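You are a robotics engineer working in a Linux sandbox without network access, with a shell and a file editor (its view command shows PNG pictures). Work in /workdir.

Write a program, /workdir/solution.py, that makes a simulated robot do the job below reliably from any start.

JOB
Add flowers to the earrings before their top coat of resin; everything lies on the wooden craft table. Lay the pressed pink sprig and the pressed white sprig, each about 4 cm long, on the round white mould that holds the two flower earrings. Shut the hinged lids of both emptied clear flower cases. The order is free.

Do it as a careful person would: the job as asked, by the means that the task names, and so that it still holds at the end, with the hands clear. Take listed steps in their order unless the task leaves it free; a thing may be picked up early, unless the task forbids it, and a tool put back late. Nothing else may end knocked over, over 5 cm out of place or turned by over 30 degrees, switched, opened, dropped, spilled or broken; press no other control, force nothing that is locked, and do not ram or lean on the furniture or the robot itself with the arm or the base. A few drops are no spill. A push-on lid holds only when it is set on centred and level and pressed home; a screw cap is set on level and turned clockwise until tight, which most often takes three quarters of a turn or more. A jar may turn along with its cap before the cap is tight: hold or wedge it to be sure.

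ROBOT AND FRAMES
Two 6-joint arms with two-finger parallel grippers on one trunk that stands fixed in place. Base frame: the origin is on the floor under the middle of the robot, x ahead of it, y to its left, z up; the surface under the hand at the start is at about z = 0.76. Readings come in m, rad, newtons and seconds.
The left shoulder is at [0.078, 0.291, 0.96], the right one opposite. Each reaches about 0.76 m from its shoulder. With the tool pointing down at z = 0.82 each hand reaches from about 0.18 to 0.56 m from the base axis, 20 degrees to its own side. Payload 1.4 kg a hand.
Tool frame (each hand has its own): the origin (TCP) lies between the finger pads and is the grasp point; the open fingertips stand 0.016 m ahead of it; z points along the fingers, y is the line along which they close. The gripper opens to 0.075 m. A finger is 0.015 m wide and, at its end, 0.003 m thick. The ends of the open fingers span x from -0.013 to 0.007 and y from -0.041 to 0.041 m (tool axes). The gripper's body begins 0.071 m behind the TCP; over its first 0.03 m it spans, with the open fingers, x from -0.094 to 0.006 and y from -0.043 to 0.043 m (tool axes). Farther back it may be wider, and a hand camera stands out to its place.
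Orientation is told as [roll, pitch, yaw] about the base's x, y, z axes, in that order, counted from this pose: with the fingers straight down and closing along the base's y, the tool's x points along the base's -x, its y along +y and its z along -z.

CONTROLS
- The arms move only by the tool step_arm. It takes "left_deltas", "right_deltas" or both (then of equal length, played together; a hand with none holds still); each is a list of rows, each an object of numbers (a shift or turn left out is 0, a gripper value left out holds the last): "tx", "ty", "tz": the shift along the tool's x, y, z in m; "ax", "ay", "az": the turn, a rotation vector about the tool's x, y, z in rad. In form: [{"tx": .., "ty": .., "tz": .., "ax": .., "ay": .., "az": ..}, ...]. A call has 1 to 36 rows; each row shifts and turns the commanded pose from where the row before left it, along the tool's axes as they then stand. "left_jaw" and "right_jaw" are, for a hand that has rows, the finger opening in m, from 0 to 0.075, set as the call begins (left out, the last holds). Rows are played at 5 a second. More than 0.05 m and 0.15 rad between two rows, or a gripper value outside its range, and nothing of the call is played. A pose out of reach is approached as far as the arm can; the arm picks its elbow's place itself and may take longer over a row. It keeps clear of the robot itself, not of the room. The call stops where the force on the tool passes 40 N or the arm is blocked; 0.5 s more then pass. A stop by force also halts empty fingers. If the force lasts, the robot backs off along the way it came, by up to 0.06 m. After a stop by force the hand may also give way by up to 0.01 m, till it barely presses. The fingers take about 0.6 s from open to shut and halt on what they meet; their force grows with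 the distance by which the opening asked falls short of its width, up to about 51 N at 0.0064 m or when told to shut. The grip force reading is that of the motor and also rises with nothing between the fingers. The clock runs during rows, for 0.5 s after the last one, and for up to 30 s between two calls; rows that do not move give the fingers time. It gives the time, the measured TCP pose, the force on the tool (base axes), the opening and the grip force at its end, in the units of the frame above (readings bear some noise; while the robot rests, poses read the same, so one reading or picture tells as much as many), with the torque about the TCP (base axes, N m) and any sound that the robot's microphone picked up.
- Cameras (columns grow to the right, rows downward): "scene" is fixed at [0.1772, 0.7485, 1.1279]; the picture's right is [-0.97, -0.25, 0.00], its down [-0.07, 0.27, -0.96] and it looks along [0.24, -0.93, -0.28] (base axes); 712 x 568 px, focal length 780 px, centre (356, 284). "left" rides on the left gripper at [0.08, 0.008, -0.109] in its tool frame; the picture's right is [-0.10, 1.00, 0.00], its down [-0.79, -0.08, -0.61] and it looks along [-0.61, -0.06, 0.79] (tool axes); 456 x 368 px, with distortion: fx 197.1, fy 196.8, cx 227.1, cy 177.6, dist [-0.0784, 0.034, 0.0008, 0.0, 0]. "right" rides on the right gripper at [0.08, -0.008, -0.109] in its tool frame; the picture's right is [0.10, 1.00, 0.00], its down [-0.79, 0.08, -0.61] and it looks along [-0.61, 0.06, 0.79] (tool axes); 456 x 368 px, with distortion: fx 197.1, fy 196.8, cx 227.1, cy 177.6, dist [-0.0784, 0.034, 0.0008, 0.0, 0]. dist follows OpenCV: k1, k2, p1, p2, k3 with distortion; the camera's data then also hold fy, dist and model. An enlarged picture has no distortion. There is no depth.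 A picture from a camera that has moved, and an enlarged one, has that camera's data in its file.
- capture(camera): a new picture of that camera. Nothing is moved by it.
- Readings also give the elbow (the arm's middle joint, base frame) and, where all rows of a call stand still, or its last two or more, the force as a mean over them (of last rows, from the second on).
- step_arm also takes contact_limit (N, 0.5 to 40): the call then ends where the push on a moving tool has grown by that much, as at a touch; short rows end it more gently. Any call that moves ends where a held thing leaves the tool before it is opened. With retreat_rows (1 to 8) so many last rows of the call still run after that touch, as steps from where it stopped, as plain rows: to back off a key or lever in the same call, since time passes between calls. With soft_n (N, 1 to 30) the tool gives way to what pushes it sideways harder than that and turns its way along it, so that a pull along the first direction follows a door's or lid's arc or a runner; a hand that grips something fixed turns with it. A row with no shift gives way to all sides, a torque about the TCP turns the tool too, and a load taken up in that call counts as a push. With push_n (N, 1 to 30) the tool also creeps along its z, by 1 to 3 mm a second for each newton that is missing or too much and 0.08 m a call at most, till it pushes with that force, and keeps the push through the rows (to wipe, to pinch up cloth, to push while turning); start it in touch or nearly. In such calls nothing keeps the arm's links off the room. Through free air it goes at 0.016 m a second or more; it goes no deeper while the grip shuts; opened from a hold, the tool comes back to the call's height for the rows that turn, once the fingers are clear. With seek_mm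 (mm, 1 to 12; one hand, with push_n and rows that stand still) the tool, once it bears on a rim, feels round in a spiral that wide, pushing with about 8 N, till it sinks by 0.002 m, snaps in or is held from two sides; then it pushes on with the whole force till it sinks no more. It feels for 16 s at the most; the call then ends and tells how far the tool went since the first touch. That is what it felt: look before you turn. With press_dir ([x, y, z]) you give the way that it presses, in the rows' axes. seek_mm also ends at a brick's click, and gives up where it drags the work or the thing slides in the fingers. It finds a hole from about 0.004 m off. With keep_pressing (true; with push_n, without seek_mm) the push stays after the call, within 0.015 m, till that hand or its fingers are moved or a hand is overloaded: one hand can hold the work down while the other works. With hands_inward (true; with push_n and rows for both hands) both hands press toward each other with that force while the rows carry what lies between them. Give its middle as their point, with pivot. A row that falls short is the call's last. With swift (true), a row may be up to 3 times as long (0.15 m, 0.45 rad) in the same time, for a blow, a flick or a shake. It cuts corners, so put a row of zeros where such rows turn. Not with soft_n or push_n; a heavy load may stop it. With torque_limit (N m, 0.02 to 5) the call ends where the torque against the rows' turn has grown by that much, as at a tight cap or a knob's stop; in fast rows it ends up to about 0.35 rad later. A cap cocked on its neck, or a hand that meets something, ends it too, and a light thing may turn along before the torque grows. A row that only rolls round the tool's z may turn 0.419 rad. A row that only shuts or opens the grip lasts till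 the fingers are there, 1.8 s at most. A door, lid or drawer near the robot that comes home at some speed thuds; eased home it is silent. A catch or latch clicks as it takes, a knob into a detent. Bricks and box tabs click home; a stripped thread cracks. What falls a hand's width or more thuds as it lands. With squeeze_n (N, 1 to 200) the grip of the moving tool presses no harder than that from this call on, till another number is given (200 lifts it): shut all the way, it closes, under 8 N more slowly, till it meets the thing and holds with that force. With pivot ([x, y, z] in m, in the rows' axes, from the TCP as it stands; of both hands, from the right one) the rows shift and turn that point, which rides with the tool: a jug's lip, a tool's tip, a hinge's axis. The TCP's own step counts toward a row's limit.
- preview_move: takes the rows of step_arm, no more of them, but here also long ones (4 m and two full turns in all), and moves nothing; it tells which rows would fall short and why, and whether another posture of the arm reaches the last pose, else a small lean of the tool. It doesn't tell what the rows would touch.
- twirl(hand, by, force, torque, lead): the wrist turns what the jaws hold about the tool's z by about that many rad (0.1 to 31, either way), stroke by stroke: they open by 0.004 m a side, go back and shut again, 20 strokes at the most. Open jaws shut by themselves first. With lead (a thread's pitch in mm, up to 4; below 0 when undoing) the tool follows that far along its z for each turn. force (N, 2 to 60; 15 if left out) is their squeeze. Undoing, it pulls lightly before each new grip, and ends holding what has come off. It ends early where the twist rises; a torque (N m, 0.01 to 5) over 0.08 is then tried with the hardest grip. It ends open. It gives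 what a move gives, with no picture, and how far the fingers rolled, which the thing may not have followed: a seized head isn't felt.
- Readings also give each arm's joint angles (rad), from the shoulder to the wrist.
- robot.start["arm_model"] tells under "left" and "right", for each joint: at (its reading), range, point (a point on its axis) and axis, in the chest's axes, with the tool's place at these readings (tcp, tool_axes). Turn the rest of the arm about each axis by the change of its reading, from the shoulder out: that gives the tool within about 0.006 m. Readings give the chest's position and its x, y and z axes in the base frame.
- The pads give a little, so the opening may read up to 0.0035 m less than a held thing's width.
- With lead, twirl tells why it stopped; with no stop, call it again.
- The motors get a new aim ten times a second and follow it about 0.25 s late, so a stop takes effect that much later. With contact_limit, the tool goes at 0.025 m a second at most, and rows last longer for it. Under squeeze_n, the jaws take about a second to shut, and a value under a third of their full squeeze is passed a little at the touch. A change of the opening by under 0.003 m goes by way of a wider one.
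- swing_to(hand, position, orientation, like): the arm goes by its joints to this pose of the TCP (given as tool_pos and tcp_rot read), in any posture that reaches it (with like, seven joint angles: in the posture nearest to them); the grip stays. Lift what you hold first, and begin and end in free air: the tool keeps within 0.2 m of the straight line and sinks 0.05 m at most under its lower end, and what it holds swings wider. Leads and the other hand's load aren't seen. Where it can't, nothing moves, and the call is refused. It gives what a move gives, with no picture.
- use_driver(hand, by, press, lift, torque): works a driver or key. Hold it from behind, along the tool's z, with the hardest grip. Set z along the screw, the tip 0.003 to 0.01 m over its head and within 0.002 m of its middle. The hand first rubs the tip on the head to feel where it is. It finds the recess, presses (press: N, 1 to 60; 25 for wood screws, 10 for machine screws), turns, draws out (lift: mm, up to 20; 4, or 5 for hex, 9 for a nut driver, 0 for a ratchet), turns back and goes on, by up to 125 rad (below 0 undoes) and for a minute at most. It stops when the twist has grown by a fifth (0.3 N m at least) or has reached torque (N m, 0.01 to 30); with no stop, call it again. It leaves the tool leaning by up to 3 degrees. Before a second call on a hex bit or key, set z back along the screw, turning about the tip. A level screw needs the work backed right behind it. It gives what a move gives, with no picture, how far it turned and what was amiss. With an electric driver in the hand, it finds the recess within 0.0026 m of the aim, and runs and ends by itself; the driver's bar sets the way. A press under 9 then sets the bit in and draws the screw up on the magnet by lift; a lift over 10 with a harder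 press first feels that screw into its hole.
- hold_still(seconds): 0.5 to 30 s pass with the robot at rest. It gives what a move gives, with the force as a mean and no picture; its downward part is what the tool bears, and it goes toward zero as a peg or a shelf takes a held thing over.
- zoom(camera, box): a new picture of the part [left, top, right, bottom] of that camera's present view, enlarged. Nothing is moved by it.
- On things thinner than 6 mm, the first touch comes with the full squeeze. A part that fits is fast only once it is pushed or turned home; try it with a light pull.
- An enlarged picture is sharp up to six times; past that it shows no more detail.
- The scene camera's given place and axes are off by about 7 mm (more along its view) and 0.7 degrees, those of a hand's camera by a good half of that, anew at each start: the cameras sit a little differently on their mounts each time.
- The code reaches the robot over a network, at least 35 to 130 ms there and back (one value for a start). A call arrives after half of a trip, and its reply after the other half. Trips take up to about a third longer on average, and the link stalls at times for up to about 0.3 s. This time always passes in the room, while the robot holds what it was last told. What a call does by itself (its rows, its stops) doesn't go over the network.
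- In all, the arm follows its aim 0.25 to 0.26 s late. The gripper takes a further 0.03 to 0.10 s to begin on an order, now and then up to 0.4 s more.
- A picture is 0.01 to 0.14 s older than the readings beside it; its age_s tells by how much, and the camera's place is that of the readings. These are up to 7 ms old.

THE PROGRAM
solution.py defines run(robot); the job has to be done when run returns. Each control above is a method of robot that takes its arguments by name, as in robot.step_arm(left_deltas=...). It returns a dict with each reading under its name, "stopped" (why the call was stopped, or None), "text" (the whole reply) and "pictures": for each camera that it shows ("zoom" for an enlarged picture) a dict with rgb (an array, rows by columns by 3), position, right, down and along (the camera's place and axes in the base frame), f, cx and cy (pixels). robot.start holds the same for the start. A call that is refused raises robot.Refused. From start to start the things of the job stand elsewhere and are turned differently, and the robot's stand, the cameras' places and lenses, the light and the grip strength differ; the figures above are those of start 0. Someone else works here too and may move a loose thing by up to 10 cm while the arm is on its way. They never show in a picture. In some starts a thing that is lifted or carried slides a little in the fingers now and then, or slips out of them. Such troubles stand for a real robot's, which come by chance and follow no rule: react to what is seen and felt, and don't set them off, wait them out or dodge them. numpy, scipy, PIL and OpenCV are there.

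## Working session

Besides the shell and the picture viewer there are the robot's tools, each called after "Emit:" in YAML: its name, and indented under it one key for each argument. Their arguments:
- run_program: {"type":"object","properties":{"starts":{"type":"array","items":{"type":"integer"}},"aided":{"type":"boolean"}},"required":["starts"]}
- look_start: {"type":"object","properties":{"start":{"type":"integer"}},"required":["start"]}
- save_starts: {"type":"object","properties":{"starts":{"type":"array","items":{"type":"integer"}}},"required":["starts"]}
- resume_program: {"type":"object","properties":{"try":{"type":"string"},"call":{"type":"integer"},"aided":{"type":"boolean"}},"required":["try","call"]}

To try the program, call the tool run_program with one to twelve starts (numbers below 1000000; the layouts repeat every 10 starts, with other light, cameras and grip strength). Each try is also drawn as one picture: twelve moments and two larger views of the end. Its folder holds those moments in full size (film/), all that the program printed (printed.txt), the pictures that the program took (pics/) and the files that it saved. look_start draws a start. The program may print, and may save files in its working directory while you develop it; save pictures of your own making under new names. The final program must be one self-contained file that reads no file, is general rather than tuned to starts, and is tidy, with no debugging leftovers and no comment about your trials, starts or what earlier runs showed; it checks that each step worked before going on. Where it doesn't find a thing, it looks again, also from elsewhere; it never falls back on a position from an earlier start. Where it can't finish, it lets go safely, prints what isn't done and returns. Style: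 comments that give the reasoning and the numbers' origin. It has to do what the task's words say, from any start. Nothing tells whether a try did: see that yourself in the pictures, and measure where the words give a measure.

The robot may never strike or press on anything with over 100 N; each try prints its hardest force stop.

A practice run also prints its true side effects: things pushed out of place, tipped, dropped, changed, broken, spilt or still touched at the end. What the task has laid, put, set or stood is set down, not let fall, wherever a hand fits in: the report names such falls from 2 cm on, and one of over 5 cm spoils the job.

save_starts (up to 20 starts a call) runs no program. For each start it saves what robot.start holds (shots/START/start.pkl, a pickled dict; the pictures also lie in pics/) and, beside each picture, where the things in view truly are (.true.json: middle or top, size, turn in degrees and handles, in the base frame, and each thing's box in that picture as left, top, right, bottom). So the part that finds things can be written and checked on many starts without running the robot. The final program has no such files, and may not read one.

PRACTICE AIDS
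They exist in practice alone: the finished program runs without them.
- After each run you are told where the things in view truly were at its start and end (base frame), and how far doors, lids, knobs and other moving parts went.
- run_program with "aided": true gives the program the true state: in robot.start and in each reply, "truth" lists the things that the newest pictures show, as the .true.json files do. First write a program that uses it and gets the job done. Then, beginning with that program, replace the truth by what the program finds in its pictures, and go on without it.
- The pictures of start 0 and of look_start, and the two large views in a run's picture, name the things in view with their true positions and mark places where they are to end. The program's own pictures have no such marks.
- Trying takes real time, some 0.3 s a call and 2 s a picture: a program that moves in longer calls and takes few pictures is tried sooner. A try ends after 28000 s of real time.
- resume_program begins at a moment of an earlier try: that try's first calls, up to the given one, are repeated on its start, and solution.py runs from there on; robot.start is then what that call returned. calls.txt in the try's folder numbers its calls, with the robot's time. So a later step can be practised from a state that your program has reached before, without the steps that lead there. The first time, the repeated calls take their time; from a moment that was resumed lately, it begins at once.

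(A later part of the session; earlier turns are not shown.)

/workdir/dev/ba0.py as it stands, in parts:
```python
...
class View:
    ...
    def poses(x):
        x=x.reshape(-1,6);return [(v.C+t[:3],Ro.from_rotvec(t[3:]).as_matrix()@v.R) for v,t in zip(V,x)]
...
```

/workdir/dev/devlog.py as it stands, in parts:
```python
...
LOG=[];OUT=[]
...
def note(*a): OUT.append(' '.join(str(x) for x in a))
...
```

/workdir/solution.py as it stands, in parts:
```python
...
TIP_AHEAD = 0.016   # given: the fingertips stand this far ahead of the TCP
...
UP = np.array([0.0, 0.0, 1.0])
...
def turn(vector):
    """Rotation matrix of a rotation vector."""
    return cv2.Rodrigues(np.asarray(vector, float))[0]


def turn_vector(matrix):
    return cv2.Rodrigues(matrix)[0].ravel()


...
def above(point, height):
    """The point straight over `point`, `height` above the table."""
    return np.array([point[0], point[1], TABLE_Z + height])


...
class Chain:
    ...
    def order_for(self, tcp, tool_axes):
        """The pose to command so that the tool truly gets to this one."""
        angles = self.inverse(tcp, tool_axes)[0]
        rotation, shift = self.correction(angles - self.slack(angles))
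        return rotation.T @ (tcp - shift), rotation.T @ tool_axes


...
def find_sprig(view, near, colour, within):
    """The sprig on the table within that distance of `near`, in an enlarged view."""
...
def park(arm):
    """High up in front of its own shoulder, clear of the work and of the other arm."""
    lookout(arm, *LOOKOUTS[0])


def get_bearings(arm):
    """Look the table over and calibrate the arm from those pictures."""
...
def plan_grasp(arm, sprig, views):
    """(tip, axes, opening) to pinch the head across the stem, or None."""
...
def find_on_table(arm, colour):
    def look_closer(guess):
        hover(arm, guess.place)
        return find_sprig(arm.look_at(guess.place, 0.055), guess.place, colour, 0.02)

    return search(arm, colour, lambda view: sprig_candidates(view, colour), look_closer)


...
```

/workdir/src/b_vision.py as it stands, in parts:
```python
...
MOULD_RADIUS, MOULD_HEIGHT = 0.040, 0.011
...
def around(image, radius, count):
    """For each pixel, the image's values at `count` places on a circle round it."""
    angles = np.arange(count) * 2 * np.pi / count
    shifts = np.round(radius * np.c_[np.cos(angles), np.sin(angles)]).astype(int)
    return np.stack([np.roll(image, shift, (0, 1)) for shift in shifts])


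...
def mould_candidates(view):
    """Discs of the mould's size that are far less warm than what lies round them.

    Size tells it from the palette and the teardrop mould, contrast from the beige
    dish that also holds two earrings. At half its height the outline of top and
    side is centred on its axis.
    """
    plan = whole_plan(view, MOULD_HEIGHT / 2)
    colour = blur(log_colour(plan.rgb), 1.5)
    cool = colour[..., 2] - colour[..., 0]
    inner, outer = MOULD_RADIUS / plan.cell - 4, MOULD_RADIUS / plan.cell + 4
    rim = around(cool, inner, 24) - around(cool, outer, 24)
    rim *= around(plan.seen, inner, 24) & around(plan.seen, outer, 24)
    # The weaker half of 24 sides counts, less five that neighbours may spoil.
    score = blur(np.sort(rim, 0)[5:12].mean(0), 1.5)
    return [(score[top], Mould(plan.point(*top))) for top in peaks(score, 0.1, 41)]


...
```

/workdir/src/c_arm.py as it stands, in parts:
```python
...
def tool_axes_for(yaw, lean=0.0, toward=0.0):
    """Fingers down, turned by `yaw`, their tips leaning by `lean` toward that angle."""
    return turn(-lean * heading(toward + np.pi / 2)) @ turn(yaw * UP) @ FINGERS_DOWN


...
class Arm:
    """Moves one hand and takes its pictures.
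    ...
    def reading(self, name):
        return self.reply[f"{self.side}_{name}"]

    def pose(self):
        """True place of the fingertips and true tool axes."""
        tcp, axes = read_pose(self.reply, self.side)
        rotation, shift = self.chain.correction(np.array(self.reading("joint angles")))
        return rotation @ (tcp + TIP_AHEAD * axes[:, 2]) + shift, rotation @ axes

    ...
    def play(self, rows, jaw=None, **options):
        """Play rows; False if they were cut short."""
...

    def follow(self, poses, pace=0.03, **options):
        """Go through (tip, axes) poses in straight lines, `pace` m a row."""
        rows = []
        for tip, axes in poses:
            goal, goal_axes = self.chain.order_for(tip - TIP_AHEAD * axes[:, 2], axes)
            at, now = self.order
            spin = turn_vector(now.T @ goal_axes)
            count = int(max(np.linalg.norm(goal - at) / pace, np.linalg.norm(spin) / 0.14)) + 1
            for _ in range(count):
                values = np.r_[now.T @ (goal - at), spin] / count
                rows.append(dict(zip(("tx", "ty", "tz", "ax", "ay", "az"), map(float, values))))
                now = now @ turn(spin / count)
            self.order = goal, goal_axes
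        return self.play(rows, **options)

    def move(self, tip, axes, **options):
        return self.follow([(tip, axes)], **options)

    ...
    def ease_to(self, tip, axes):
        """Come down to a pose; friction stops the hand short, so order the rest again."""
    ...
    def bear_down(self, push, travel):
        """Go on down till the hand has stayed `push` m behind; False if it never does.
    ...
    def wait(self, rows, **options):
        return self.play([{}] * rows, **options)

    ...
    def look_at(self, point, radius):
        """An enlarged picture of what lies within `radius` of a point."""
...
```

Emit:
run_program:
  starts: [0,1,3,5]

```text
start 0: the program ran to its end; ended at 179 s after 143 calls; force stops 0; side effects: none; picture: runs/006_start0/film.png
truly, at the start (base frame, m): pressed sprig middle [0.289, -0.282, 0.761], turned -4.0 degrees; round silicone mould middle [0.5, -0.3, 0.765], turned -90.0 degrees; pressed sprig middle [0.441, -0.214, 0.761], turned 122.0 degrees; pink flower case lid middle [0.49, 0.105, 0.803], turned to 110.0 degrees (shut 0.0, open 125.0); white flower case lid middle [0.485, 0.205, 0.803], turned to 110.0 degrees (shut 0.0, open 125.0); tweezers middle [0.47, -0.078, 0.764], turned 7.0 degrees; tweezer leaf middle [0.461, -0.074, 0.764], turned to -0.0 degrees (shut 0.0, open 5.0); flower dish middle [0.455, -0.005, 0.767], turned -90.0 degrees; white flower case middle [0.445, 0.205, 0.767], turned -90.0 degrees; pink flower case middle [0.45, 0.105, 0.767], turned -90.0 degrees; agate palette middle [0.507, -0.219, 0.763], turned -90.0 degrees; flower earring middle [0.505, -0.282, 0.769], turned -90.0 degrees; teardrop mould middle [0.48, 0.31, 0.764], turned -90.0 degrees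; flower earring middle [0.502, -0.318, 0.769], turned -90.0 degrees; nozzle collar middle [0.565, -0.301, 0.779], turned 48.0 degrees; silicone spatula middle [0.581, 0.317, 0.764], turned -20.0 degrees
truly, at the end (base frame, m): pressed sprig middle [0.447, -0.004, 0.766], turned 98.0 degrees; round silicone mould middle [0.5, -0.3, 0.765], turned -90.0 degrees; pressed sprig middle [0.443, -0.014, 0.766], turned -74.0 degrees; pink flower case lid middle [0.44, 0.106, 0.775], turned to -0.0 degrees (shut 0.0, open 125.0); white flower case lid middle [0.439, 0.204, 0.775], turned to -0.0 degrees (shut 0.0, open 125.0); white flower case middle [0.44, 0.204, 0.767], turned -90.0 degrees; teardrop mould middle [0.48, 0.31, 0.764], turned -90.0 degrees; flower earring middle [0.502, -0.318, 0.769], turned -90.0 degrees; flower earring middle [0.505, -0.282, 0.769], turned -90.0 degrees; pointed cap middle [0.47, -0.465, 0.784], turned -90.0 degrees; agate palette middle [0.507, -0.219, 0.763], turned -90.0 degrees; pink flower case middle [0.442, 0.106, 0.767], turned -91.0 degrees; nozzle collar middle [0.565, -0.301, 0.779], turned 48.0 degrees; silicone spatula middle [0.581, 0.317, 0.764], turned -20.0 degrees; tweezers middle [0.47, -0.078, 0.764], turned 7.0 degrees; finished ring middle [0.465, -0.557, 0.765], turned -70.0 degrees
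truly, parts that move: pink flower case lid turns from 0 (shut) to 125 (open) degrees: 110 at the start, -0 to 110 on the way, -0 at the end; white flower case lid turns from 0 (shut) to 125 (open) degrees: 110 at the start, 0 to 110 on the way, -0 at the end; tweezer leaf turns from 0 (shut) to 5 (open) degrees: -0 at the start, -0 to -0 on the way, -0 at the end; thirty second key slides from 0 (shut) to 2 (open) mm: -0 at the start, -0 to -0 on the way, -0 at the end; sixty second key slides from 0 (shut) to 2 (open) mm: -0 at the start, -0 to -0 on the way, -0 at the end; two minute key slides from 0 (shut) to 2 (open) mm: -0 at the start, -0 to -0 on the way, -0 at the end; lamp drawer slides from 0 (shut) to 125 (open) mm: 0 at the start, 0 to 0 on the way, 0 at the end; stop key slides from 0 (shut) to 2 (open) mm: -0 at the start, -0 to -0 on the way, -0 at the end
Done.

start 1: the program ran to its end; ended at 326 s after 299 calls; force stops 0; side effects: floret was pushed out of place; flower dish was pushed out of place; floret was pushed out of place; picture: runs/006_start1/film.png
truly, at the start (base frame, m): pressed sprig middle [0.222, -0.086, 0.761], turned -98.0 degrees; round silicone mould middle [0.5, -0.25, 0.765], turned -90.0 degrees; pressed sprig middle [0.383, -0.168, 0.761], turned 21.0 degrees; pink flower case lid middle [0.49, 0.155, 0.803], turned to 110.0 degrees (shut 0.0, open 125.0); white flower case lid middle [0.485, 0.255, 0.803], turned to 110.0 degrees (shut 0.0, open 125.0); tweezers middle [0.47, -0.028, 0.764], turned 7.0 degrees; tweezer leaf middle [0.461, -0.024, 0.764], turned to -0.0 degrees (shut 0.0, open 5.0); flower dish middle [0.455, 0.045, 0.767], turned -90.0 degrees; agate palette middle [0.507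, -0.169, 0.763], turned -90.0 degrees; white flower case middle [0.445, 0.255, 0.767], turned -90.0 degrees; flower earring middle [0.505, -0.232, 0.769], turned -90.0 degrees; pink flower case middle [0.45, 0.155, 0.767], turned -90.0 degrees; flower earring middle [0.502, -0.268, 0.769], turned -90.0 degrees; teardrop mould middle [0.48, 0.36, 0.764], turned -90.0 degrees; nozzle collar middle [0.565, -0.251, 0.779], turned 48.0 degrees; silicone spatula middle [0.581, 0.367, 0.764], turned -20.0 degrees
truly, at the end (base frame, m): pressed sprig middle [0.45, 0.084, 0.765], turned 133.0 degrees; round silicone mould middle [0.5, -0.25, 0.765], turned -90.0 degrees; pressed sprig middle [0.454, 0.072, 0.768], turned 87.0 degrees; pink flower case lid middle [0.446, 0.158, 0.775], turned to -0.0 degrees (shut 0.0, open 125.0); white flower case lid middle [0.439, 0.255, 0.775], turned to -0.0 degrees (shut 0.0, open 125.0); white flower case middle [0.44, 0.255, 0.767], turned -91.0 degrees; pointed cap middle [0.47, -0.415, 0.784], turned -90.0 degrees; teardrop mould middle [0.48, 0.36, 0.764], turned -90.0 degrees; flower earring middle [0.502, -0.268, 0.769], turned -90.0 degrees; flower earring middle [0.505, -0.232, 0.769], turned -90.0 degrees; pink flower case middle [0.447, 0.158, 0.767], turned -89.0 degrees; dried floret middle [0.428, 0.103, 0.767], turned -133.0 degrees; finished ring middle [0.465, -0.507, 0.765], turned -70.0 degrees; agate palette middle [0.507, -0.169, 0.763], turned -90.0 degrees; trinket dish middle [0.465, -0.525, 0.767], turned -90.0 degrees; nozzle collar middle [0.565, -0.251, 0.779], turned 48.0 degrees
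truly, parts that move: pink flower case lid turns from 0 (shut) to 125 (open) degrees: 110 at the start, -0 to 110 on the way, -0 at the end; white flower case lid turns from 0 (shut) to 125 (open) degrees: 110 at the start, -0 to 110 on the way, -0 at the end; tweezer leaf turns from 0 (shut) to 5 (open) degrees: -0 at the start, -0 to -0 on the way, -0 at the end; thirty second key slides from 0 (shut) to 2 (open) mm: -0 at the start, -0 to -0 on the way, -0 at the end; sixty second key slides from 0 (shut) to 2 (open) mm: -0 at the start, -0 to -0 on the way, -0 at the end; lamp drawer slides from 0 (shut) to 125 (open) mm: 0 at the start, 0 to 0 on the way, 0 at the end; two minute key slides from 0 (shut) to 2 (open) mm: -0 at the start, -0 to -0 on the way, -0 at the end; stop key slides from 0 (shut) to 2 (open) mm: -0 at the start, -0 to -0 on the way, -0 at the end
Not done: the white sprig not seen on the mould

start 3: the program ran to its end; ended at 161 s after 128 calls; force stops 0; side effects: none; picture: runs/006_start3/film.png
truly, at the start (base frame, m): pressed sprig middle [0.384, -0.294, 0.761], turned 103.0 degrees; round silicone mould middle [0.5, -0.35, 0.765], turned -90.0 degrees; pressed sprig middle [0.271, -0.189, 0.761], turned 137.0 degrees; pink flower case lid middle [0.49, 0.055, 0.803], turned to 110.0 degrees (shut 0.0, open 125.0); white flower case lid middle [0.485, 0.155, 0.803], turned to 110.0 degrees (shut 0.0, open 125.0); pink flower case middle [0.45, 0.055, 0.767], turned -90.0 degrees; white flower case middle [0.445, 0.155, 0.767], turned -90.0 degrees; flower dish middle [0.455, -0.055, 0.767], turned -90.0 degrees; tweezer leaf middle [0.461, -0.124, 0.764], turned to -0.0 degrees (shut 0.0, open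 5.0); tweezers middle [0.47, -0.128, 0.764], turned 7.0 degrees; teardrop mould middle [0.48, 0.26, 0.764], turned -90.0 degrees; agate palette middle [0.507, -0.269, 0.763], turned -90.0 degrees; flower earring middle [0.505, -0.332, 0.769], turned -90.0 degrees; silicone spatula middle [0.581, 0.267, 0.764], turned -20.0 degrees; flower earring middle [0.502, -0.368, 0.769], turned -90.0 degrees; thirty second key middle [0.698, 0.082, 0.847], slid to -0.0 (shut 0.0, open 0.002)
truly, at the end (base frame, m): pressed sprig middle [0.465, -0.064, 0.766], turned -144.0 degrees; round silicone mould middle [0.5, -0.35, 0.765], turned -90.0 degrees; pressed sprig middle [0.271, -0.189, 0.761], turned 137.0 degrees; pink flower case lid middle [0.443, 0.055, 0.775], turned to -0.0 degrees (shut 0.0, open 125.0); white flower case lid middle [0.438, 0.154, 0.775], turned to -0.0 degrees (shut 0.0, open 125.0); flower earring middle [0.505, -0.332, 0.769], turned -90.0 degrees; flower earring middle [0.502, -0.368, 0.769], turned -90.0 degrees; agate palette middle [0.507, -0.269, 0.763], turned -90.0 degrees; teardrop mould middle [0.48, 0.26, 0.764], turned -90.0 degrees; white flower case middle [0.439, 0.154, 0.767], turned -90.0 degrees; pointed cap middle [0.47, -0.515, 0.784], turned -90.0 degrees; tweezers middle [0.47, -0.128, 0.764], turned 7.0 degrees; tweezer leaf middle [0.461, -0.124, 0.764], turned to -0.0 degrees (shut 0.0, open 5.0); nozzle collar middle [0.565, -0.351, 0.779], turned 48.0 degrees; flower dish middle [0.455, -0.055, 0.767], turned -90.0 degrees; silicone spatula middle [0.581, 0.267, 0.764], turned -20.0 degrees
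truly, parts that move: pink flower case lid turns from 0 (shut) to 125 (open) degrees: 110 at the start, -0 to 110 on the way, -0 at the end; white flower case lid turns from 0 (shut) to 125 (open) degrees: 110 at the start, -0 to 110 on the way, -0 at the end; tweezer leaf turns from 0 (shut) to 5 (open) degrees: -0 at the start, -0 to -0 on the way, -0 at the end; thirty second key slides from 0 (shut) to 2 (open) mm: -0 at the start, -0 to -0 on the way, -0 at the end; sixty second key slides from 0 (shut) to 2 (open) mm: -0 at the start, -0 to -0 on the way, -0 at the end; two minute key slides from 0 (shut) to 2 (open) mm: -0 at the start, -0 to -0 on the way, -0 at the end; stop key slides from 0 (shut) to 2 (open) mm: -0 at the start, -0 to -0 on the way, -0 at the end; lamp drawer slides from 0 (shut) to 125 (open) mm: 0 at the start, 0 to 0 on the way, 0 at the end
Not done: the white sprig not seen on the mould

start 5: the program ran to its end; ended at 157 s after 124 calls; force stops 0; side effects: floret tipped; floret tipped; floret was pushed out of place; picture: runs/006_start5/film.png
truly, at the start (base frame, m): pressed sprig middle [0.415, -0.008, 0.761], turned -43.0 degrees; round silicone mould middle [0.55, -0.25, 0.765], turned -90.0 degrees; pressed sprig middle [0.468, -0.242, 0.761], turned -81.0 degrees; pink flower case lid middle [0.54, 0.155, 0.803], turned to 110.0 degrees (shut 0.0, open 125.0); white flower case lid middle [0.535, 0.255, 0.803], turned to 110.0 degrees (shut 0.0, open 125.0); tweezers middle [0.52, -0.028, 0.764], turned 7.0 degrees; tweezer leaf middle [0.511, -0.024, 0.764], turned to -0.0 degrees (shut 0.0, open 5.0); flower dish middle [0.505, 0.045, 0.767], turned -90.0 degrees; pink flower case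 middle [0.5, 0.155, 0.767], turned -90.0 degrees; agate palette middle [0.557, -0.169, 0.763], turned -90.0 degrees; white flower case middle [0.495, 0.255, 0.767], turned -90.0 degrees; flower earring middle [0.555, -0.232, 0.769], turned -90.0 degrees; flower earring middle [0.552, -0.268, 0.769], turned -90.0 degrees; nozzle collar middle [0.615, -0.251, 0.779], turned 48.0 degrees; teardrop mould middle [0.53, 0.36, 0.764], turned -90.0 degrees; pointed cap middle [0.52, -0.415, 0.784], turned -90.0 degrees
truly, at the end (base frame, m): pressed sprig middle [0.489, 0.073, 0.765], turned -63.0 degrees; round silicone mould middle [0.55, -0.25, 0.765], turned -90.0 degrees; pressed sprig middle [0.52, 0.047, 0.771], turned -57.0 degrees; pink flower case lid middle [0.494, 0.156, 0.775], turned to -0.0 degrees (shut 0.0, open 125.0); white flower case lid middle [0.489, 0.256, 0.775], turned to -0.0 degrees (shut 0.0, open 125.0); white flower case middle [0.49, 0.256, 0.767], turned -90.0 degrees; teardrop mould middle [0.53, 0.36, 0.764], turned -90.0 degrees; flower earring middle [0.552, -0.268, 0.769], turned -90.0 degrees; pink flower case middle [0.495, 0.156, 0.767], turned -89.0 degrees; flower earring middle [0.555, -0.232, 0.769], turned -90.0 degrees; finished ring middle [0.515, -0.507, 0.765], turned -70.0 degrees; agate palette middle [0.557, -0.169, 0.763], turned -90.0 degrees; trinket dish middle [0.515, -0.525, 0.767], turned -90.0 degrees; finished ring middle [0.515, -0.542, 0.765], turned -10.0 degrees; flower dish middle [0.483, 0.07, 0.767], turned -74.0 degrees; nozzle collar middle [0.615, -0.251, 0.779], turned 48.0 degrees
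truly, parts that move: pink flower case lid turns from 0 (shut) to 125 (open) degrees: 110 at the start, -0 to 110 on the way, -0 at the end; white flower case lid turns from 0 (shut) to 125 (open) degrees: 110 at the start, -0 to 110 on the way, -0 at the end; tweezer leaf turns from 0 (shut) to 5 (open) degrees: -0 at the start, -0 to -0 on the way, -0 at the end; sixty second key slides from 0 (shut) to 2 (open) mm: -0 at the start, -0 to -0 on the way, -0 at the end; two minute key slides from 0 (shut) to 2 (open) mm: -0 at the start, -0 to -0 on the way, -0 at the end; lamp drawer slides from 0 (shut) to 125 (open) mm: 0 at the start, 0 to 0 on the way, 0 at the end; stop key slides from 0 (shut) to 2 (open) mm: -0 at the start, -0 to -0 on the way, -0 at the end; thirty second key slides from 0 (shut) to 2 (open) mm: -0 at the start, -0 to -0 on the way, -0 at the end
Done.
```

```bash
cd /workdir && python3 - <<'E'
p='src/b_vision.py';s=open(p).read()
s=s.replace('''    cool = colour[..., 2] - colour[..., 0]
    inner, outer = MOULD_RADIUS / plan.cell - 4, MOULD_RADIUS / plan.cell + 4
    rim = around(cool, inner, 24) - around(cool, outer, 24)
''','''    inner, outer = MOULD_RADIUS / plan.cell - 4, MOULD_RADIUS / plan.cell + 4
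    rim = np.min([around(image, inner, 24) - around(image, outer, 24)
                  for image in (colour[..., 2] - colour[..., 0], colour[..., 1:].mean(2))], 0)
''')
s=s.replace('''that are far less warm than what lies round them.

    Size tells it from the palette and the teardrop mould, contrast from the beige
    dish that also holds two earrings. At half its height the outline of top and
    side is centred on its axis.''','''that are both cooler and lighter than their ground.

    Size tells it from the palette and the teardrop mould, hue from the beige dish,
    lightness from the dark blue one. At half its height the outline of top and
    side is centred on its axis.''')
open(p,'w').write(s)
E
for s in 0 3; do echo == $s; grep -v '^  ' runs/006_start$s/out.txt | cut -c1-200; done; for s in 1 5; do echo == $s; grep -E '^(calib|pressed|at grasp|grasp |arrived|release)' runs/006_start$s/out.txt | cut -c1-200; done;  grep -E 'pick_up|ease_to|bear_down|set_down|lay_sprig' runs/006_start0/out.txt | sed -n 5,32p | cut -c1-170
```

```text
== 0
calib 15 [-0.4  0.3 -0.2  0.7 -0.1  0.2  1.4 -0.6  0.   1.1  0.5 -0.4] [ 0.3  0.4 -0.8  0. ] 0.45 0.58
visit case 0 [0.459 0.11  0.76 ] 0.27
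case [0.4537 0.1081 0.76  ] [0.96 0.97 1.   0.91 0.96 0.9  0.97 0.98] [(0.82, 0.3, 110), (0.14, -179.7, 40)]
visit case 0 [0.45  0.208 0.76 ] 0.22
case [0.4483 0.2105 0.76  ] [0.95 0.97 0.96 0.9  0.95 0.93 1.   0.98] [(0.94, 0.6, 110), (0.13, -179.4, 42)]
case [0.4482 0.211  0.76  ] [0.95 0.97 0.98 0.92 0.96 0.94 0.99 0.98] [(0.81, 0.5, 110), (0.13, -179.5, 43)]
case [0.4464 0.2096 0.76  ] [0.93 0.99 0.95 0.95 0.94 0.98 0.99 0.96] [(0.87, 0.2, 110), (0.08, -179.8, 76)]
pressed True 0.0151
case [0.4432 0.2097 0.76  ] [0.92 0.56 0.96 0.77 0.95 0.95 0.99 0.98] [(0.09, 0.2, 82), (0.11, -179.8, 106)]
case [0.4537 0.1086 0.76  ] [0.96 0.97 0.99 0.85 0.96 0.88 0.96 0.97] [(0.8, 0.3, 110), (0.17, -179.7, 99)]
case [0.452  0.1085 0.76  ] [0.87 0.99 0.9  0.95 0.88 0.95 0.96 0.95] [(0.71, 0.1, 111), (0.09, -179.9, 53)]
pressed True 0.0159
case [0.445 0.111 0.76 ] [0.92 0.55 0.97 0.77 0.96 0.95 0.95 0.98] [(0.14, -0.5, 66), (0.18, 179.5, 97)]
calib 12 [-0.4  0.  -0.6  0.3  0.2  0.3  0.8 -0.7 -0.9 -0.5  0.8  0.3] [-0.1 -0.5  0.3 -0.1] 0.6 0.87
visit mould 0 [ 0.467 -0.004  0.771] 0.68
mould [(0.72, array([ 0.4683, -0.0005,  0.771 ]))]
visit pink 0 [ 0.313 -0.283  0.761] 0.23
sprig pink [ 0.3111 -0.2857  0.761 ] 0.442 175 0.128
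grasps [-3.1, -2.4, -2.3, -2.2]
grasp -8 180 0.0 0.032
sprig pink [ 0.3117 -0.285   0.761 ] 0.531 174 0.165
at grasp [-0.7  0.2 -0.7]
lays [0.5, 0.5, 0.6, 0.8]
lay 58 0.0
route True [0.  0.1 0. ]
arrived True
mould [(0.77, array([ 0.4576, -0.0097,  0.771 ]))]
release True [1.4 1.4 4.9]
trace 1.0 (array([0.0084, 0.0158, 0.    ]), 0)
visit mould 0 [ 0.467 -0.001  0.771] 0.71
mould [(0.69, array([ 0.4715, -0.0015,  0.771 ]))]
visit white 0 [ 0.445 -0.206  0.761] 0.12
sprig white [ 0.4453 -0.2046  0.761 ] 0.156 299 0.116
grasps [-2.5, -2.3, -1.9, -1.7]
grasp -75 0 0.0 0.032
sprig white [ 0.4453 -0.2038  0.761 ] 0.166 300 0.122
at grasp [ 0.3 -0.7 -0.3]
visit mould 0 [ 0.467 -0.001  0.771] 0.71
mould [(0.75, array([ 0.4657, -0.0036,  0.771 ]))]
visit white 0 [ 0.445 -0.204  0.761] 0.16
sprig white [ 0.4482 -0.2082  0.761 ] 0.155 319 0.115
grasps [-2.7, -2.1, -1.9, -1.8]
grasp -54 0 0.0 0.032
sprig white [ 0.4478 -0.208   0.761 ] 0.168 321 0.118
at grasp [ 0.4 -1.  -0.4]
lays [6.9, 7.2, 7.9, 8.5]
lay 60 0.0
route False [0. 0. 0.]
arrived True
mould [(0.35, array([ 0.4652, -0.0001,  0.771 ]))]
release False [ 0.8 -0.9  2.4]
trace 1.0 (array([ 0.0056, -0.0076,  0.    ]), -6)
== 3
calib 15 [-0.5 -0.1 -0.9 -0.3  0.1  0.5 -0.2 -0.   0.8 -0.3 -0.2  0.2] [-0.1 -0.7 -0.4  0.4] 0.48 0.54
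visit case 0 [0.469 0.051 0.76 ] 0.28
case [0.4647 0.0495 0.76  ] [0.94 0.96 1.   0.87 0.95 0.81 0.93 0.98] [(0.74, -0.6, 111), (0.12, 179.4, 42)]
visit case 0 [0.459 0.153 0.76 ] 0.25
case [0.4596 0.1522 0.76  ] [0.93 0.96 0.97 0.86 0.95 0.85 0.99 0.96] [(0.85, -0.5, 110), (0.14, 179.5, 38)]
case [0.459  0.1521 0.76  ] [0.93 0.97 0.97 0.82 0.94 0.88 0.99 0.96] [(0.9, -0.5, 111), (0.12, 179.5, 38)]
case [0.4584 0.1516 0.76  ] [0.88 0.99 0.88 0.94 0.88 0.93 0.98 0.94] [(0.83, -0.8, 111), (0.1, 179.2, 65)]
pressed True 0.0161
case [0.4535 0.1521 0.76  ] [0.88 0.77 0.91 0.84 0.91 0.94 0.94 0.97] [(0.17, 0.1, 59), (0.11, -179.9, 104)]
case [0.4645 0.0501 0.76  ] [0.95 0.97 1.   0.91 0.96 0.85 0.95 0.98] [(0.73, -0.5, 110), (0.13, 179.5, 100)]
case [0.4647 0.0509 0.76  ] [0.88 0.92 0.9  0.92 0.87 0.97 0.97 0.9 ] [(0.74, -0.7, 111), (0.11, 179.3, 110)]
pressed True 0.017
case [0.4597 0.0516 0.76  ] [0.9  0.57 1.   0.75 0.93 0.87 0.92 0.94] [(0.2, -0.1, 61), (0.21, 179.9, 106)]
calib 12 [ 0.2  0.   0.7 -0.   0.2 -0.3 -0.2 -0.3 -1.   0.1 -0.5  0.6] [ 0.5 -0.1  0.4  0.2] 0.5 0.51
visit mould 0 [ 0.448 -0.051  0.771] 0.68
mould [(0.69, array([ 0.4487, -0.0483,  0.771 ]))]
visit pink 0 [ 0.371 -0.281  0.761] 0.24
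sprig pink [ 0.3722 -0.2802  0.761 ] 0.459 281 0.113
grasps [-2.5, -2.4, -1.8, -1.7]
grasp -82 0 0.0 0.032
sprig pink [ 0.373  -0.2819  0.761 ] 0.58 281 0.118
at grasp [-0.4 -0.4 -0.1]
lays [0.0, 0.0, 0.1, 0.1]
lay 2 0.0
route True [-0.025  0.075  0.   ]
arrived True
mould [(0.49, array([ 0.4478, -0.0476,  0.771 ]))]
release True [-1.3 -0.5  1.7]
trace 1.0 (array([-0.0102, -0.007 ,  0.    ]), 0)
visit mould 0 [ 0.448 -0.048  0.771] 0.68
mould [(0.67, array([ 0.4492, -0.049 ,  0.771 ]))]
visit white 0 [ 0.25  -0.179  0.761] 0.19
sprig white [ 0.2522 -0.1783  0.761 ] 0.135 314 0.126
grasps [-2.3, -2.0, -1.7, -1.6]
grasp 101 -180 0.0 0.032
sprig white [ 0.2506 -0.1788  0.761 ] 0.14 315 0.145
visit mould 0 [ 0.448 -0.048  0.771] 0.68
mould [(0.67, array([ 0.4502, -0.0509,  0.771 ]))]
visit white 0 [ 0.25  -0.179  0.761] 0.19
sprig white [ 0.2519 -0.1784  0.761 ] 0.133 314 0.12
grasps [-2.3, -1.9, -1.7, -1.6]
grasp 101 -180 0.0 0.032
sprig white [ 0.2509 -0.1785  0.761 ] 0.126 315 0.136
visit mould 0 [ 0.448 -0.048  0.771] 0.68
mould [(0.68, array([ 0.4493, -0.0514,  0.771 ]))]
visit white 0 [ 0.25  -0.179  0.761] 0.19
sprig white [ 0.2517 -0.1784  0.761 ] 0.135 314 0.127
grasps [-2.3, -1.9, -1.7, -1.6]
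grasp 101 -180 0.0 0.032
sprig white [ 0.2508 -0.1788  0.761 ] 0.123 315 0.131
== 1
calib 15 [-0.4 -0.1 -0.4 -0.1 -0.6  0.4  0.  -0.4 -0.7  0.4 -0.1 -0.1] [ 0.1  0.2 -0.1 -0.3] 0.48 0.66
pressed True 0.0161
pressed True 0.0169
calib 15 [-0.3  0.4  0.   0.7 -0.5  0.2  0.1  0.1 -1.1 -0.7  0.2 -0.2] [ 0.6  0.6 -0.3 -0.3] 0.46 0.8
grasp 27 0 0.0 0.032
at grasp [-0.3 -0.6  1.3]
arrived True
release True [-0.2  0.1  3.2]
grasp -3 -180 0.0 0.032
at grasp [-2.5  0.5 -0.4]
arrived True
release True [0.  0.1 2.1]
== 5
calib 15 [-0.5  0.3 -0.5 -0.6  0.2  0.4  0.6 -0.2 -0.4  0.1  0.8  0.1] [ 0.2 -0.3 -0.5  0.4] 0.43 1.01
pressed True 0.0147
pressed True 0.0145
calib 15 [-0.4  0.2 -0.2  0.4  0.9  0.2  0.1  0.  -0.3 -0.5  0.1  0.4] [ 0.3 -0.4  0.3 -0.2] 0.45 0.87
grasp -82 180 0.0 0.032
at grasp [ 0.1 -0.6  2.6]
arrived True
release True [ 1.  -0.1  1.2]
grasp -88 -180 0.0 0.032
at grasp [-1.2 -0.9  0. ]
arrived True
release True [-1.9 -0.6 -1.1]
  mv bear_down l 60.1 tip [0.3975 0.1088 0.0163] lag [2.7 0.6 4.4] [-0.4 -0.4 -0.1] F [0.3, 0.3, 2.3] w 0.0749 0.1  {'heard': 'thud'}
  mv bear_down l 61.0 tip [0.3976 0.1086 0.0159] lag [2.8 0.4 9. ] [-0.4 -0.4 -0.1] F [1.4, 0.4, 3.7] w 0.0748 0.1  
  mv bear_down l 61.8 tip [0.3976 0.1086 0.0154] lag [ 2.7  0.4 11.8] [-0.1 -0.7  0.1] F [-0.2, 0.5, 4.7] w 0.0748 0.1  
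  mv pick_up r 92.2 tip [ 0.3121 -0.2857  0.0994] lag [ 0.1  0.1 -0.6] [0.1 0.2 0.4] F [1.7, 1.0, 0.0] w 0.04 0.1  
  mv pick_up r 93.6 tip [ 0.3149 -0.2855  0.0289] lag [2.6 0.4 3.8] [ 0.1 -0.7  0.2] F [0.0, 0.9, 2.3] w 0.04 0.0  
  pic 33 pick_up
  mv pick_up r 94.5 tip [ 0.3139 -0.2854  0.0286] lag [1.7 0.4 3.5] [ 0.1 -0.6  0.2] F [0.85, 0.35, 1.39] w 0.0317 0.1  
  mv ease_to r 95.7 tip [ 0.315  -0.285   0.0075] lag [2.1 0.1 3.4] [ 0.1 -0.6  0.1] F [-0.4, 0.7, 2.0] w 0.0317 0.0  
  mv ease_to r 96.5 tip [ 0.3134 -0.2851  0.0047] lag [2.3 0.  3.4] [ 0.1 -0.6 -0. ] F [1.3, 0.1, 1.7] w 0.0317 0.0  
  mv bear_down r 97.3 tip [ 0.312  -0.285  -0.0005] lag [0.9 0.1 3.2] [ 0.1 -0.5 -0. ] F [-0.2, -0.4, 3.3] w 0.0317 0.1  
  mv bear_down r 98.1 tip [ 0.312  -0.2847 -0.0007] lag [0.9 0.4 8. ] [ 0.1 -0.5  0.1] F [-0.4, -0.1, 7.1] w 0.0317 0.1  
  mv bear_down r 98.9 tip [ 0.312  -0.2852 -0.0007] lag [ 0.9 -0.1  9.4] [ 0.1 -0.5 -0. ] F [-0.7, 0.6, 7.1] w 0.0317 0.0  
  pic 34 pick_up
  mv pick_up r 100.2 tip [ 0.3123 -0.2865 -0.0009] lag [ 1.2 -1.3  9.2] [-0.3 -0.4  0.2] F [-2.11, -0.19, 8.21] w 0.0195 2.8  
  mv pick_up r 101.4 tip [ 0.3125 -0.2866 -0.0009] lag [ 1.5 -1.4  9.2] [-0.3 -0.3  0.2] F [-1.27, 0.12, 8.06] w 0.0157 14.2  
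  mv pick_up r 103.2 tip [ 0.3089 -0.2863  0.0306] lag [-3.6 -1.  -3.3] [-0.3  0.7  0.3] F [-0.1, 0.1, -2.7] w 0.0157 14.5  
  pic 35 pick_up
  mv lay_sprig r 110.3 tip [0.4492 0.0051 0.0669] lag [-5.6 -7.2 -1.1] [ 0.  -0.3 -4. ] F [1.0, 0.3, 0.7] w 0.0157 14.6  {'right hand out of reach, approached as far as t
  mv ease_to r 112.4 tip [0.4546 0.0138 0.0218] lag [1.5 1.9 8.6] [ 0.6 -0.8  0. ] F [5.0, 3.1, 0.0] w 0.0157 14.0  
  mv ease_to r 113.2 tip [0.4509 0.0105 0.008 ] lag [-0.7  0.3  2. ] [ 0.1 -0.2  0.1] F [4.3, 3.6, 0.1] w 0.0157 14.5  
  mv ease_to r 114.0 tip [0.4535 0.0128 0.0165] lag [0.2 1.6 6.4] [ 0.5 -0.7  0.1] F [-1.1, -1.8, 0.3] w 0.0157 14.3  
  mv ease_to r 114.8 tip [0.4543 0.0131 0.0159] lag [1.4 2.7 8.6] [ 0.6 -0.8  0.1] F [0.1, -0.4, 1.8] w 0.0157 14.5  
  mv set_down r 116.4 tip [0.4532 0.0122 0.0136] lag [0.4 1.9 6.4] [ 0.1 -0.4  0.1] F [-3.38, -3.8, 0.5] w 0.022 0.1  
  pic 37 lay_sprig
  mv pick_up r 128.3 tip [ 0.4468 -0.2018  0.1014] lag [1.1 3.5 1.4] [0.1 0.1 1.1] F [2.9, 0.4, -0.7] w 0.0396 0.1  
  mv pick_up r 129.7 tip [ 0.4518 -0.2011  0.0348] lag [5.7 4.2 9.6] [ 0.4 -1.3  1. ] F [-1.0, -0.2, 1.9] w 0.0396 0.0  
  pic 42 pick_up
  mv pick_up r 130.6 tip [ 0.4501 -0.201   0.0333] lag [4.1 4.3 8.1] [ 0.5 -1.1  1. ] F [1.96, 0.69, 1.03] w 0.0317 0.0  
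```

```bash
cd /workdir && grep -E 'pick_up|ease_to|bear_down|set_down|lay_sprig' runs/006_start0/out.txt | sed -n 33,72p | cut -c1-150; echo;  grep -E 'pick_up|ease_to|bear_down|set_down|lay_sprig' runs/006_start3/out.txt | tail -9 | cut -c1-250
```

```text
  mv ease_to r 131.8 tip [ 0.4525 -0.2002  0.0143] lag [ 6.3  4.3 10.1] [ 0.5 -1.4  0.9] F [0.7, 0.6, 1.4] w 0.0317 0.0  
  mv ease_to r 132.6 tip [ 0.4465 -0.2028  0.0053] lag [5.6 5.3 9.3] [ 0.5 -1.2  0.7] F [0.1, 0.7, 1.6] w 0.0317 0.0  
  mv ease_to r 133.4 tip [ 0.4464 -0.205   0.0043] lag [6.  4.7 9.4] [ 0.5 -1.2  0.5] F [1.9, 0.6, 1.8] w 0.0317 0.0  
  mv bear_down r 134.2 tip [ 0.4465 -0.2047 -0.0002] lag [6.1 5.  9.9] [ 0.5 -1.2  0.5] F [-1.9, 0.3, 2.0] w 0.0317 0.0  
  mv bear_down r 135.0 tip [ 0.4466 -0.2046 -0.0003] lag [ 6.2  5.  14.8] [ 0.6 -1.3  0.5] F [-2.2, -0.5, 4.9] w 0.0317 0.4  
  pic 43 pick_up
  mv pick_up r 136.3 tip [ 0.4419 -0.2064 -0.0008] lag [ 1.8  3.4 14.5] [ 0.1 -0.4  0.6] F [-0.38, -0.47, 5.15] w 0.0186 0.3  
  mv pick_up r 138.2 tip [ 0.4454 -0.2043 -0.    ] lag [ 5.1  5.3 15.1] [ 1.  -1.1  0.4] F [-1.5, -0.4, 4.99] w 0.015 3.9 stopped in row 3 (right hand
  pic 44 pick_up
  mv lay_sprig r 139.6 tip [ 0.4458 -0.2043 -0.0001] lag [ 0.4 -0.1 -0.1] [ 0. -0. -0.] F [0.17, 0.25, 0.11] w 0.0261 0.0  
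  mv pick_up r 149.8 tip [ 0.4488 -0.208   0.0952] lag [-0.   0.8 -4.8] [-0.1  0.5  0.1] F [9.0, 2.5, -0.3] w 0.0397 0.0  
  mv pick_up r 151.2 tip [ 0.452  -0.2075  0.0307] lag [2.8 1.3 5.5] [ 0.1 -1.   0.1] F [-1.8, -0.2, 2.1] w 0.0397 0.1  
  pic 49 pick_up
  mv pick_up r 152.4 tip [ 0.4523 -0.2075  0.0306] lag [3.1 1.3 5.4] [ 0.1 -1.   0.1] F [1.02, 0.48, 1.3] w 0.0317 0.0  
  mv ease_to r 153.6 tip [ 0.4525 -0.2077  0.0102] lag [3.7 1.  6. ] [ 0.1 -1.1 -0.1] F [-0.1, 0.9, 1.7] w 0.0317 0.1  
  mv ease_to r 154.4 tip [ 0.448  -0.2085  0.0032] lag [2.4 1.  4.1] [-0.  -0.7  0. ] F [0.0, 0.1, 2.4] w 0.0317 0.1  
  mv bear_down r 155.2 tip [ 0.4495 -0.2081 -0.0003] lag [3.8 1.3 5.5] [ 0.1 -0.9  0. ] F [0.4, 0.0, 2.8] w 0.0317 0.1  
  mv bear_down r 156.0 tip [ 0.4495 -0.2082 -0.0004] lag [3.8 1.2 9.9] [ 0.1 -0.9  0. ] F [-0.9, 0.3, 5.1] w 0.0317 0.2  
  pic 50 pick_up
  mv pick_up r 157.3 tip [ 0.4462 -0.2105 -0.0006] lag [ 0.7 -1.   9.8] [-0.2 -0.3  0.2] F [0.51, 0.04, 4.36] w 0.0186 0.7  
  mv pick_up r 159.0 tip [ 0.4457 -0.2103 -0.0007] lag [ 0.2 -0.8  9.8] [-0.2 -0.2  0.1] F [-3.05, -0.83, 4.29] w 0.0156 6.5  
  mv pick_up r 160.8 tip [ 0.446  -0.2101  0.026 ] lag [-2.4 -1.2 -7.9] [-0.4  0.6 -0.2] F [3.9, 0.5, -3.4] w 0.0156 6.1  
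  pic 51 pick_up
  mv lay_sprig r 165.9 tip [ 0.4564 -0.0177  0.0383] lag [ 3.1 -1.   4.2] [ 0.2 -0.5 -0.7] F [-8.7, -6.9, 0.8] w 0.0156 5.8  
  mv ease_to r 167.2 tip [ 0.4582 -0.016   0.0198] lag [4.8 0.8 6.6] [ 0.4 -0.7 -0.7] F [0.6, 0.3, 2.6] w 0.0156 6.6  
  mv ease_to r 168.4 tip [ 0.4542 -0.0191  0.0095] lag [ 5.  -1.6  1.8] [-0.1 -0.1 -0.7] F [0.0, 0.3, 0.2] w 0.0146 0.0 stopped in row 1 (right hand):
  mv ease_to r 169.2 tip [ 0.453  -0.0193  0.01  ] lag [-0.3 -2.  -2.2] [-0.1  0.1 -0. ] F [-3.6, -4.2, 0.2] w 0.0146 0.0  
  mv ease_to r 170.0 tip [ 0.4539 -0.0177  0.0134] lag [ 0.5 -2.6 -1.3] [0.1 0.  0.1] F [-3.1, -2.9, -0.3] w 0.0146 0.1  
  mv set_down r 171.4 tip [ 0.4539 -0.0171  0.0143] lag [ 0.5 -2.  -0.4] [ 0.1 -0.   0.1] F [-3.0, -3.3, -0.29] w 0.0225 0.1  
  pic 53 lay_sprig

  mv pick_up r 138.2 tip [ 0.2515 -0.1772  0.0348] lag [ 0.  -0.5 -0.2] [-0.1  0.1  0.4] F [-1.36, -0.44, 1.57] w 0.0321 0.1  
  mv ease_to r 139.0 tip [ 0.2519 -0.1771  0.033 ] lag [ 1.8  0.5 29.2] [ 0.2  0.  -0.2] F [-1.1, 0.7, 1.5] w 0.0321 0.0  {'right hand out of reach, approached as far as the arm can': "row 1 (row 1: the arm would meet the robot's body; short by 0.006
  mv lay_sprig r 140.3 tip [ 0.2505 -0.1772  0.0327] lag [-1.5  0.  -0.4] [-0.2  0.   0. ] F [0.16, -0.21, 1.33] w 0.0259 0.0  
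  mv pick_up r 151.1 tip [ 0.2511 -0.178   0.098 ] lag [ 0.3 -0.4 -1.9] [-0.2  0.3 -0.4] F [1.9, 2.3, 0.8] w 0.0401 0.0  
  mv pick_up r 152.4 tip [ 0.2506 -0.1781  0.0364] lag [-0.4 -0.5 11.5] [-0.  -0.  -0.2] F [0.1, 1.0, 2.5] w 0.0401 0.0  {'right hand out of reach, approached as far as the arm can': "row 4 (row 4: the arm would meet the robot's body; short by 0.011 
  pic 52 pick_up
  mv pick_up r 153.4 tip [ 0.2505 -0.1779  0.0365] lag [-0.1  0.2  0.1] [-0.1 -0.1  0. ] F [0.27, 0.23, 1.61] w 0.0318 0.1  
  mv ease_to r 154.2 tip [ 0.2502 -0.178   0.0341] lag [ 0.1  0.1 30.2] [-0.1 -0.1 -0.1] F [-0.1, 0.5, 2.1] w 0.0318 0.1  {'right hand out of reach, approached as far as the arm can': "row 1 (row 1: the arm would meet the robot's body; short by 0.006
  mv lay_sprig r 155.3 tip [ 0.25   -0.1782  0.0339] lag [-0.1 -0.2 -0.2] [0.1 0.2 0.1] F [0.05, 0.18, 1.71] w 0.0261 0.1  
```

```bash
cd /workdir && grep -h "stopped in" runs/006_start*/out.txt | cut -c130-420 | head -5; python3 - <<'E'
p='src/c_arm.py';s=open(p).read()
a=s.index('    def follow');b=s.index('    def move')
s=s[:a]+'''    def rows_through(self, poses, pace, spin_pace):
        """Rows through (tip, axes) poses in straight lines, and the pose they end on."""
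        rows, (at, now) = [], self.order
        for tip, axes in poses:
            goal, goal_axes = self.chain.order_for(tip - TIP_AHEAD * axes[:, 2], axes)
            spin = turn_vector(now.T @ goal_axes)
            count = int(max(np.linalg.norm(goal - at) / pace, np.linalg.norm(spin) / spin_pace)) + 1
            for _ in range(count):
                values = np.r_[now.T @ (goal - at), spin] / count
                rows.append(dict(zip(("tx", "ty", "tz", "ax", "ay", "az"), map(float, values))))
                now = now @ turn(spin / count)
            at = goal
        return rows, (at, now)

    def allows(self, poses):
        """Whether the robot, which knows its own body, would get to all these poses."""
        rows = self.rows_through(poses, 0.1, 1.0)[0]
        reply = self.robot.preview_move(**{self.side + "_deltas": rows})
        note("preview", {k: v for k, v in reply.items() if k != "pictures"})  # DEV
        return "short" not in reply["text"]

    def follow(self, poses, pace=0.03, **options):
        """Go through the poses at `pace` m a row; 0.14 rad is just under a row's limit."""
        rows, self.order = self.rows_through(poses, pace, 0.14)
        return self.play(rows, **options)

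'''+s[b:]
open(p,'w').write(s)
E
cat > dev/e4.py <<'E'
def run(robot):
    left, arm = Arm(robot, "left"), Arm(robot, "right")
    park(left);get_bearings(arm)
    arm.allows([(above((0.25,-0.178),0.1),tool_axes_for(2.3)),(above((0.25,-0.178),0),tool_axes_for(2.3))])
    arm.allows([(above((0.35,-0.178),0.1),tool_axes_for(0))])
    arm.allows([(above((0.65,-0.178),0.1),tool_axes_for(0))])
    for colour in ('white','pink'):
        for pinch,sq in ((0.0135,200),(0.0125,200),(0.011,10),(0.0115,200),(0.0105,200),(0.009,200)):
            s=find_on_table(arm,colour)
            if s is None: break
            arm.views=arm.views[:6]+arm.views[-1:]
            tip,axes,jaw=plan_grasp(arm,s,arm.views)
            arm.move(above(tip,0.08),axes,jaw=0.036);arm.move(tip+0.025*UP,axes)
            seen=find_sprig(arm.look_at(s.place,0.045),s.place,colour,0.012)
            tip=tip+seen.place-s.place
            arm.wait(1,jaw=0.024)
            arm.ease_to(tip+0.004*UP,axes);arm.bear_down(0.004,0.01)
            o=((tip - arm.pose()[0]) @ axes * 1000).round(1)
            arm.wait(6,jaw=pinch,squeeze_n=sq);a=arm.reading('width'),arm.reading('grasp_force'),arm.reply['stopped']
            o2=((tip - arm.pose()[0]) @ axes * 1000).round(1)
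            arm.move(above(tip,0.03),axes,pace=0.008);arm.look_at(arm.pose()[0],0.03)
            note('EXP',colour,pinch,sq,o,o2,a,arm.reading('width'),arm.reading('grasp_force'),len(LOG)-1)
            arm.ease_to(tip+0.002*UP,axes);arm.wait(3,jaw=0.024)
E
cat src/[abcd]_*.py dev/e4.py dev/devlog.py > solution.py
```

```text
 in row 3 (right hand): the held thing left the tool; the commanded pose is now the measured one {'stopped in row 3 (right hand)': 'the held thing left the tool; the commanded pose is now the measured one'}
n row 1 (right hand): the held thing left the tool; the commanded pose is now the measured one {'stopped in row 1 (right hand)': 'the held thing left the tool; the commanded pose is now the measured one'}
```

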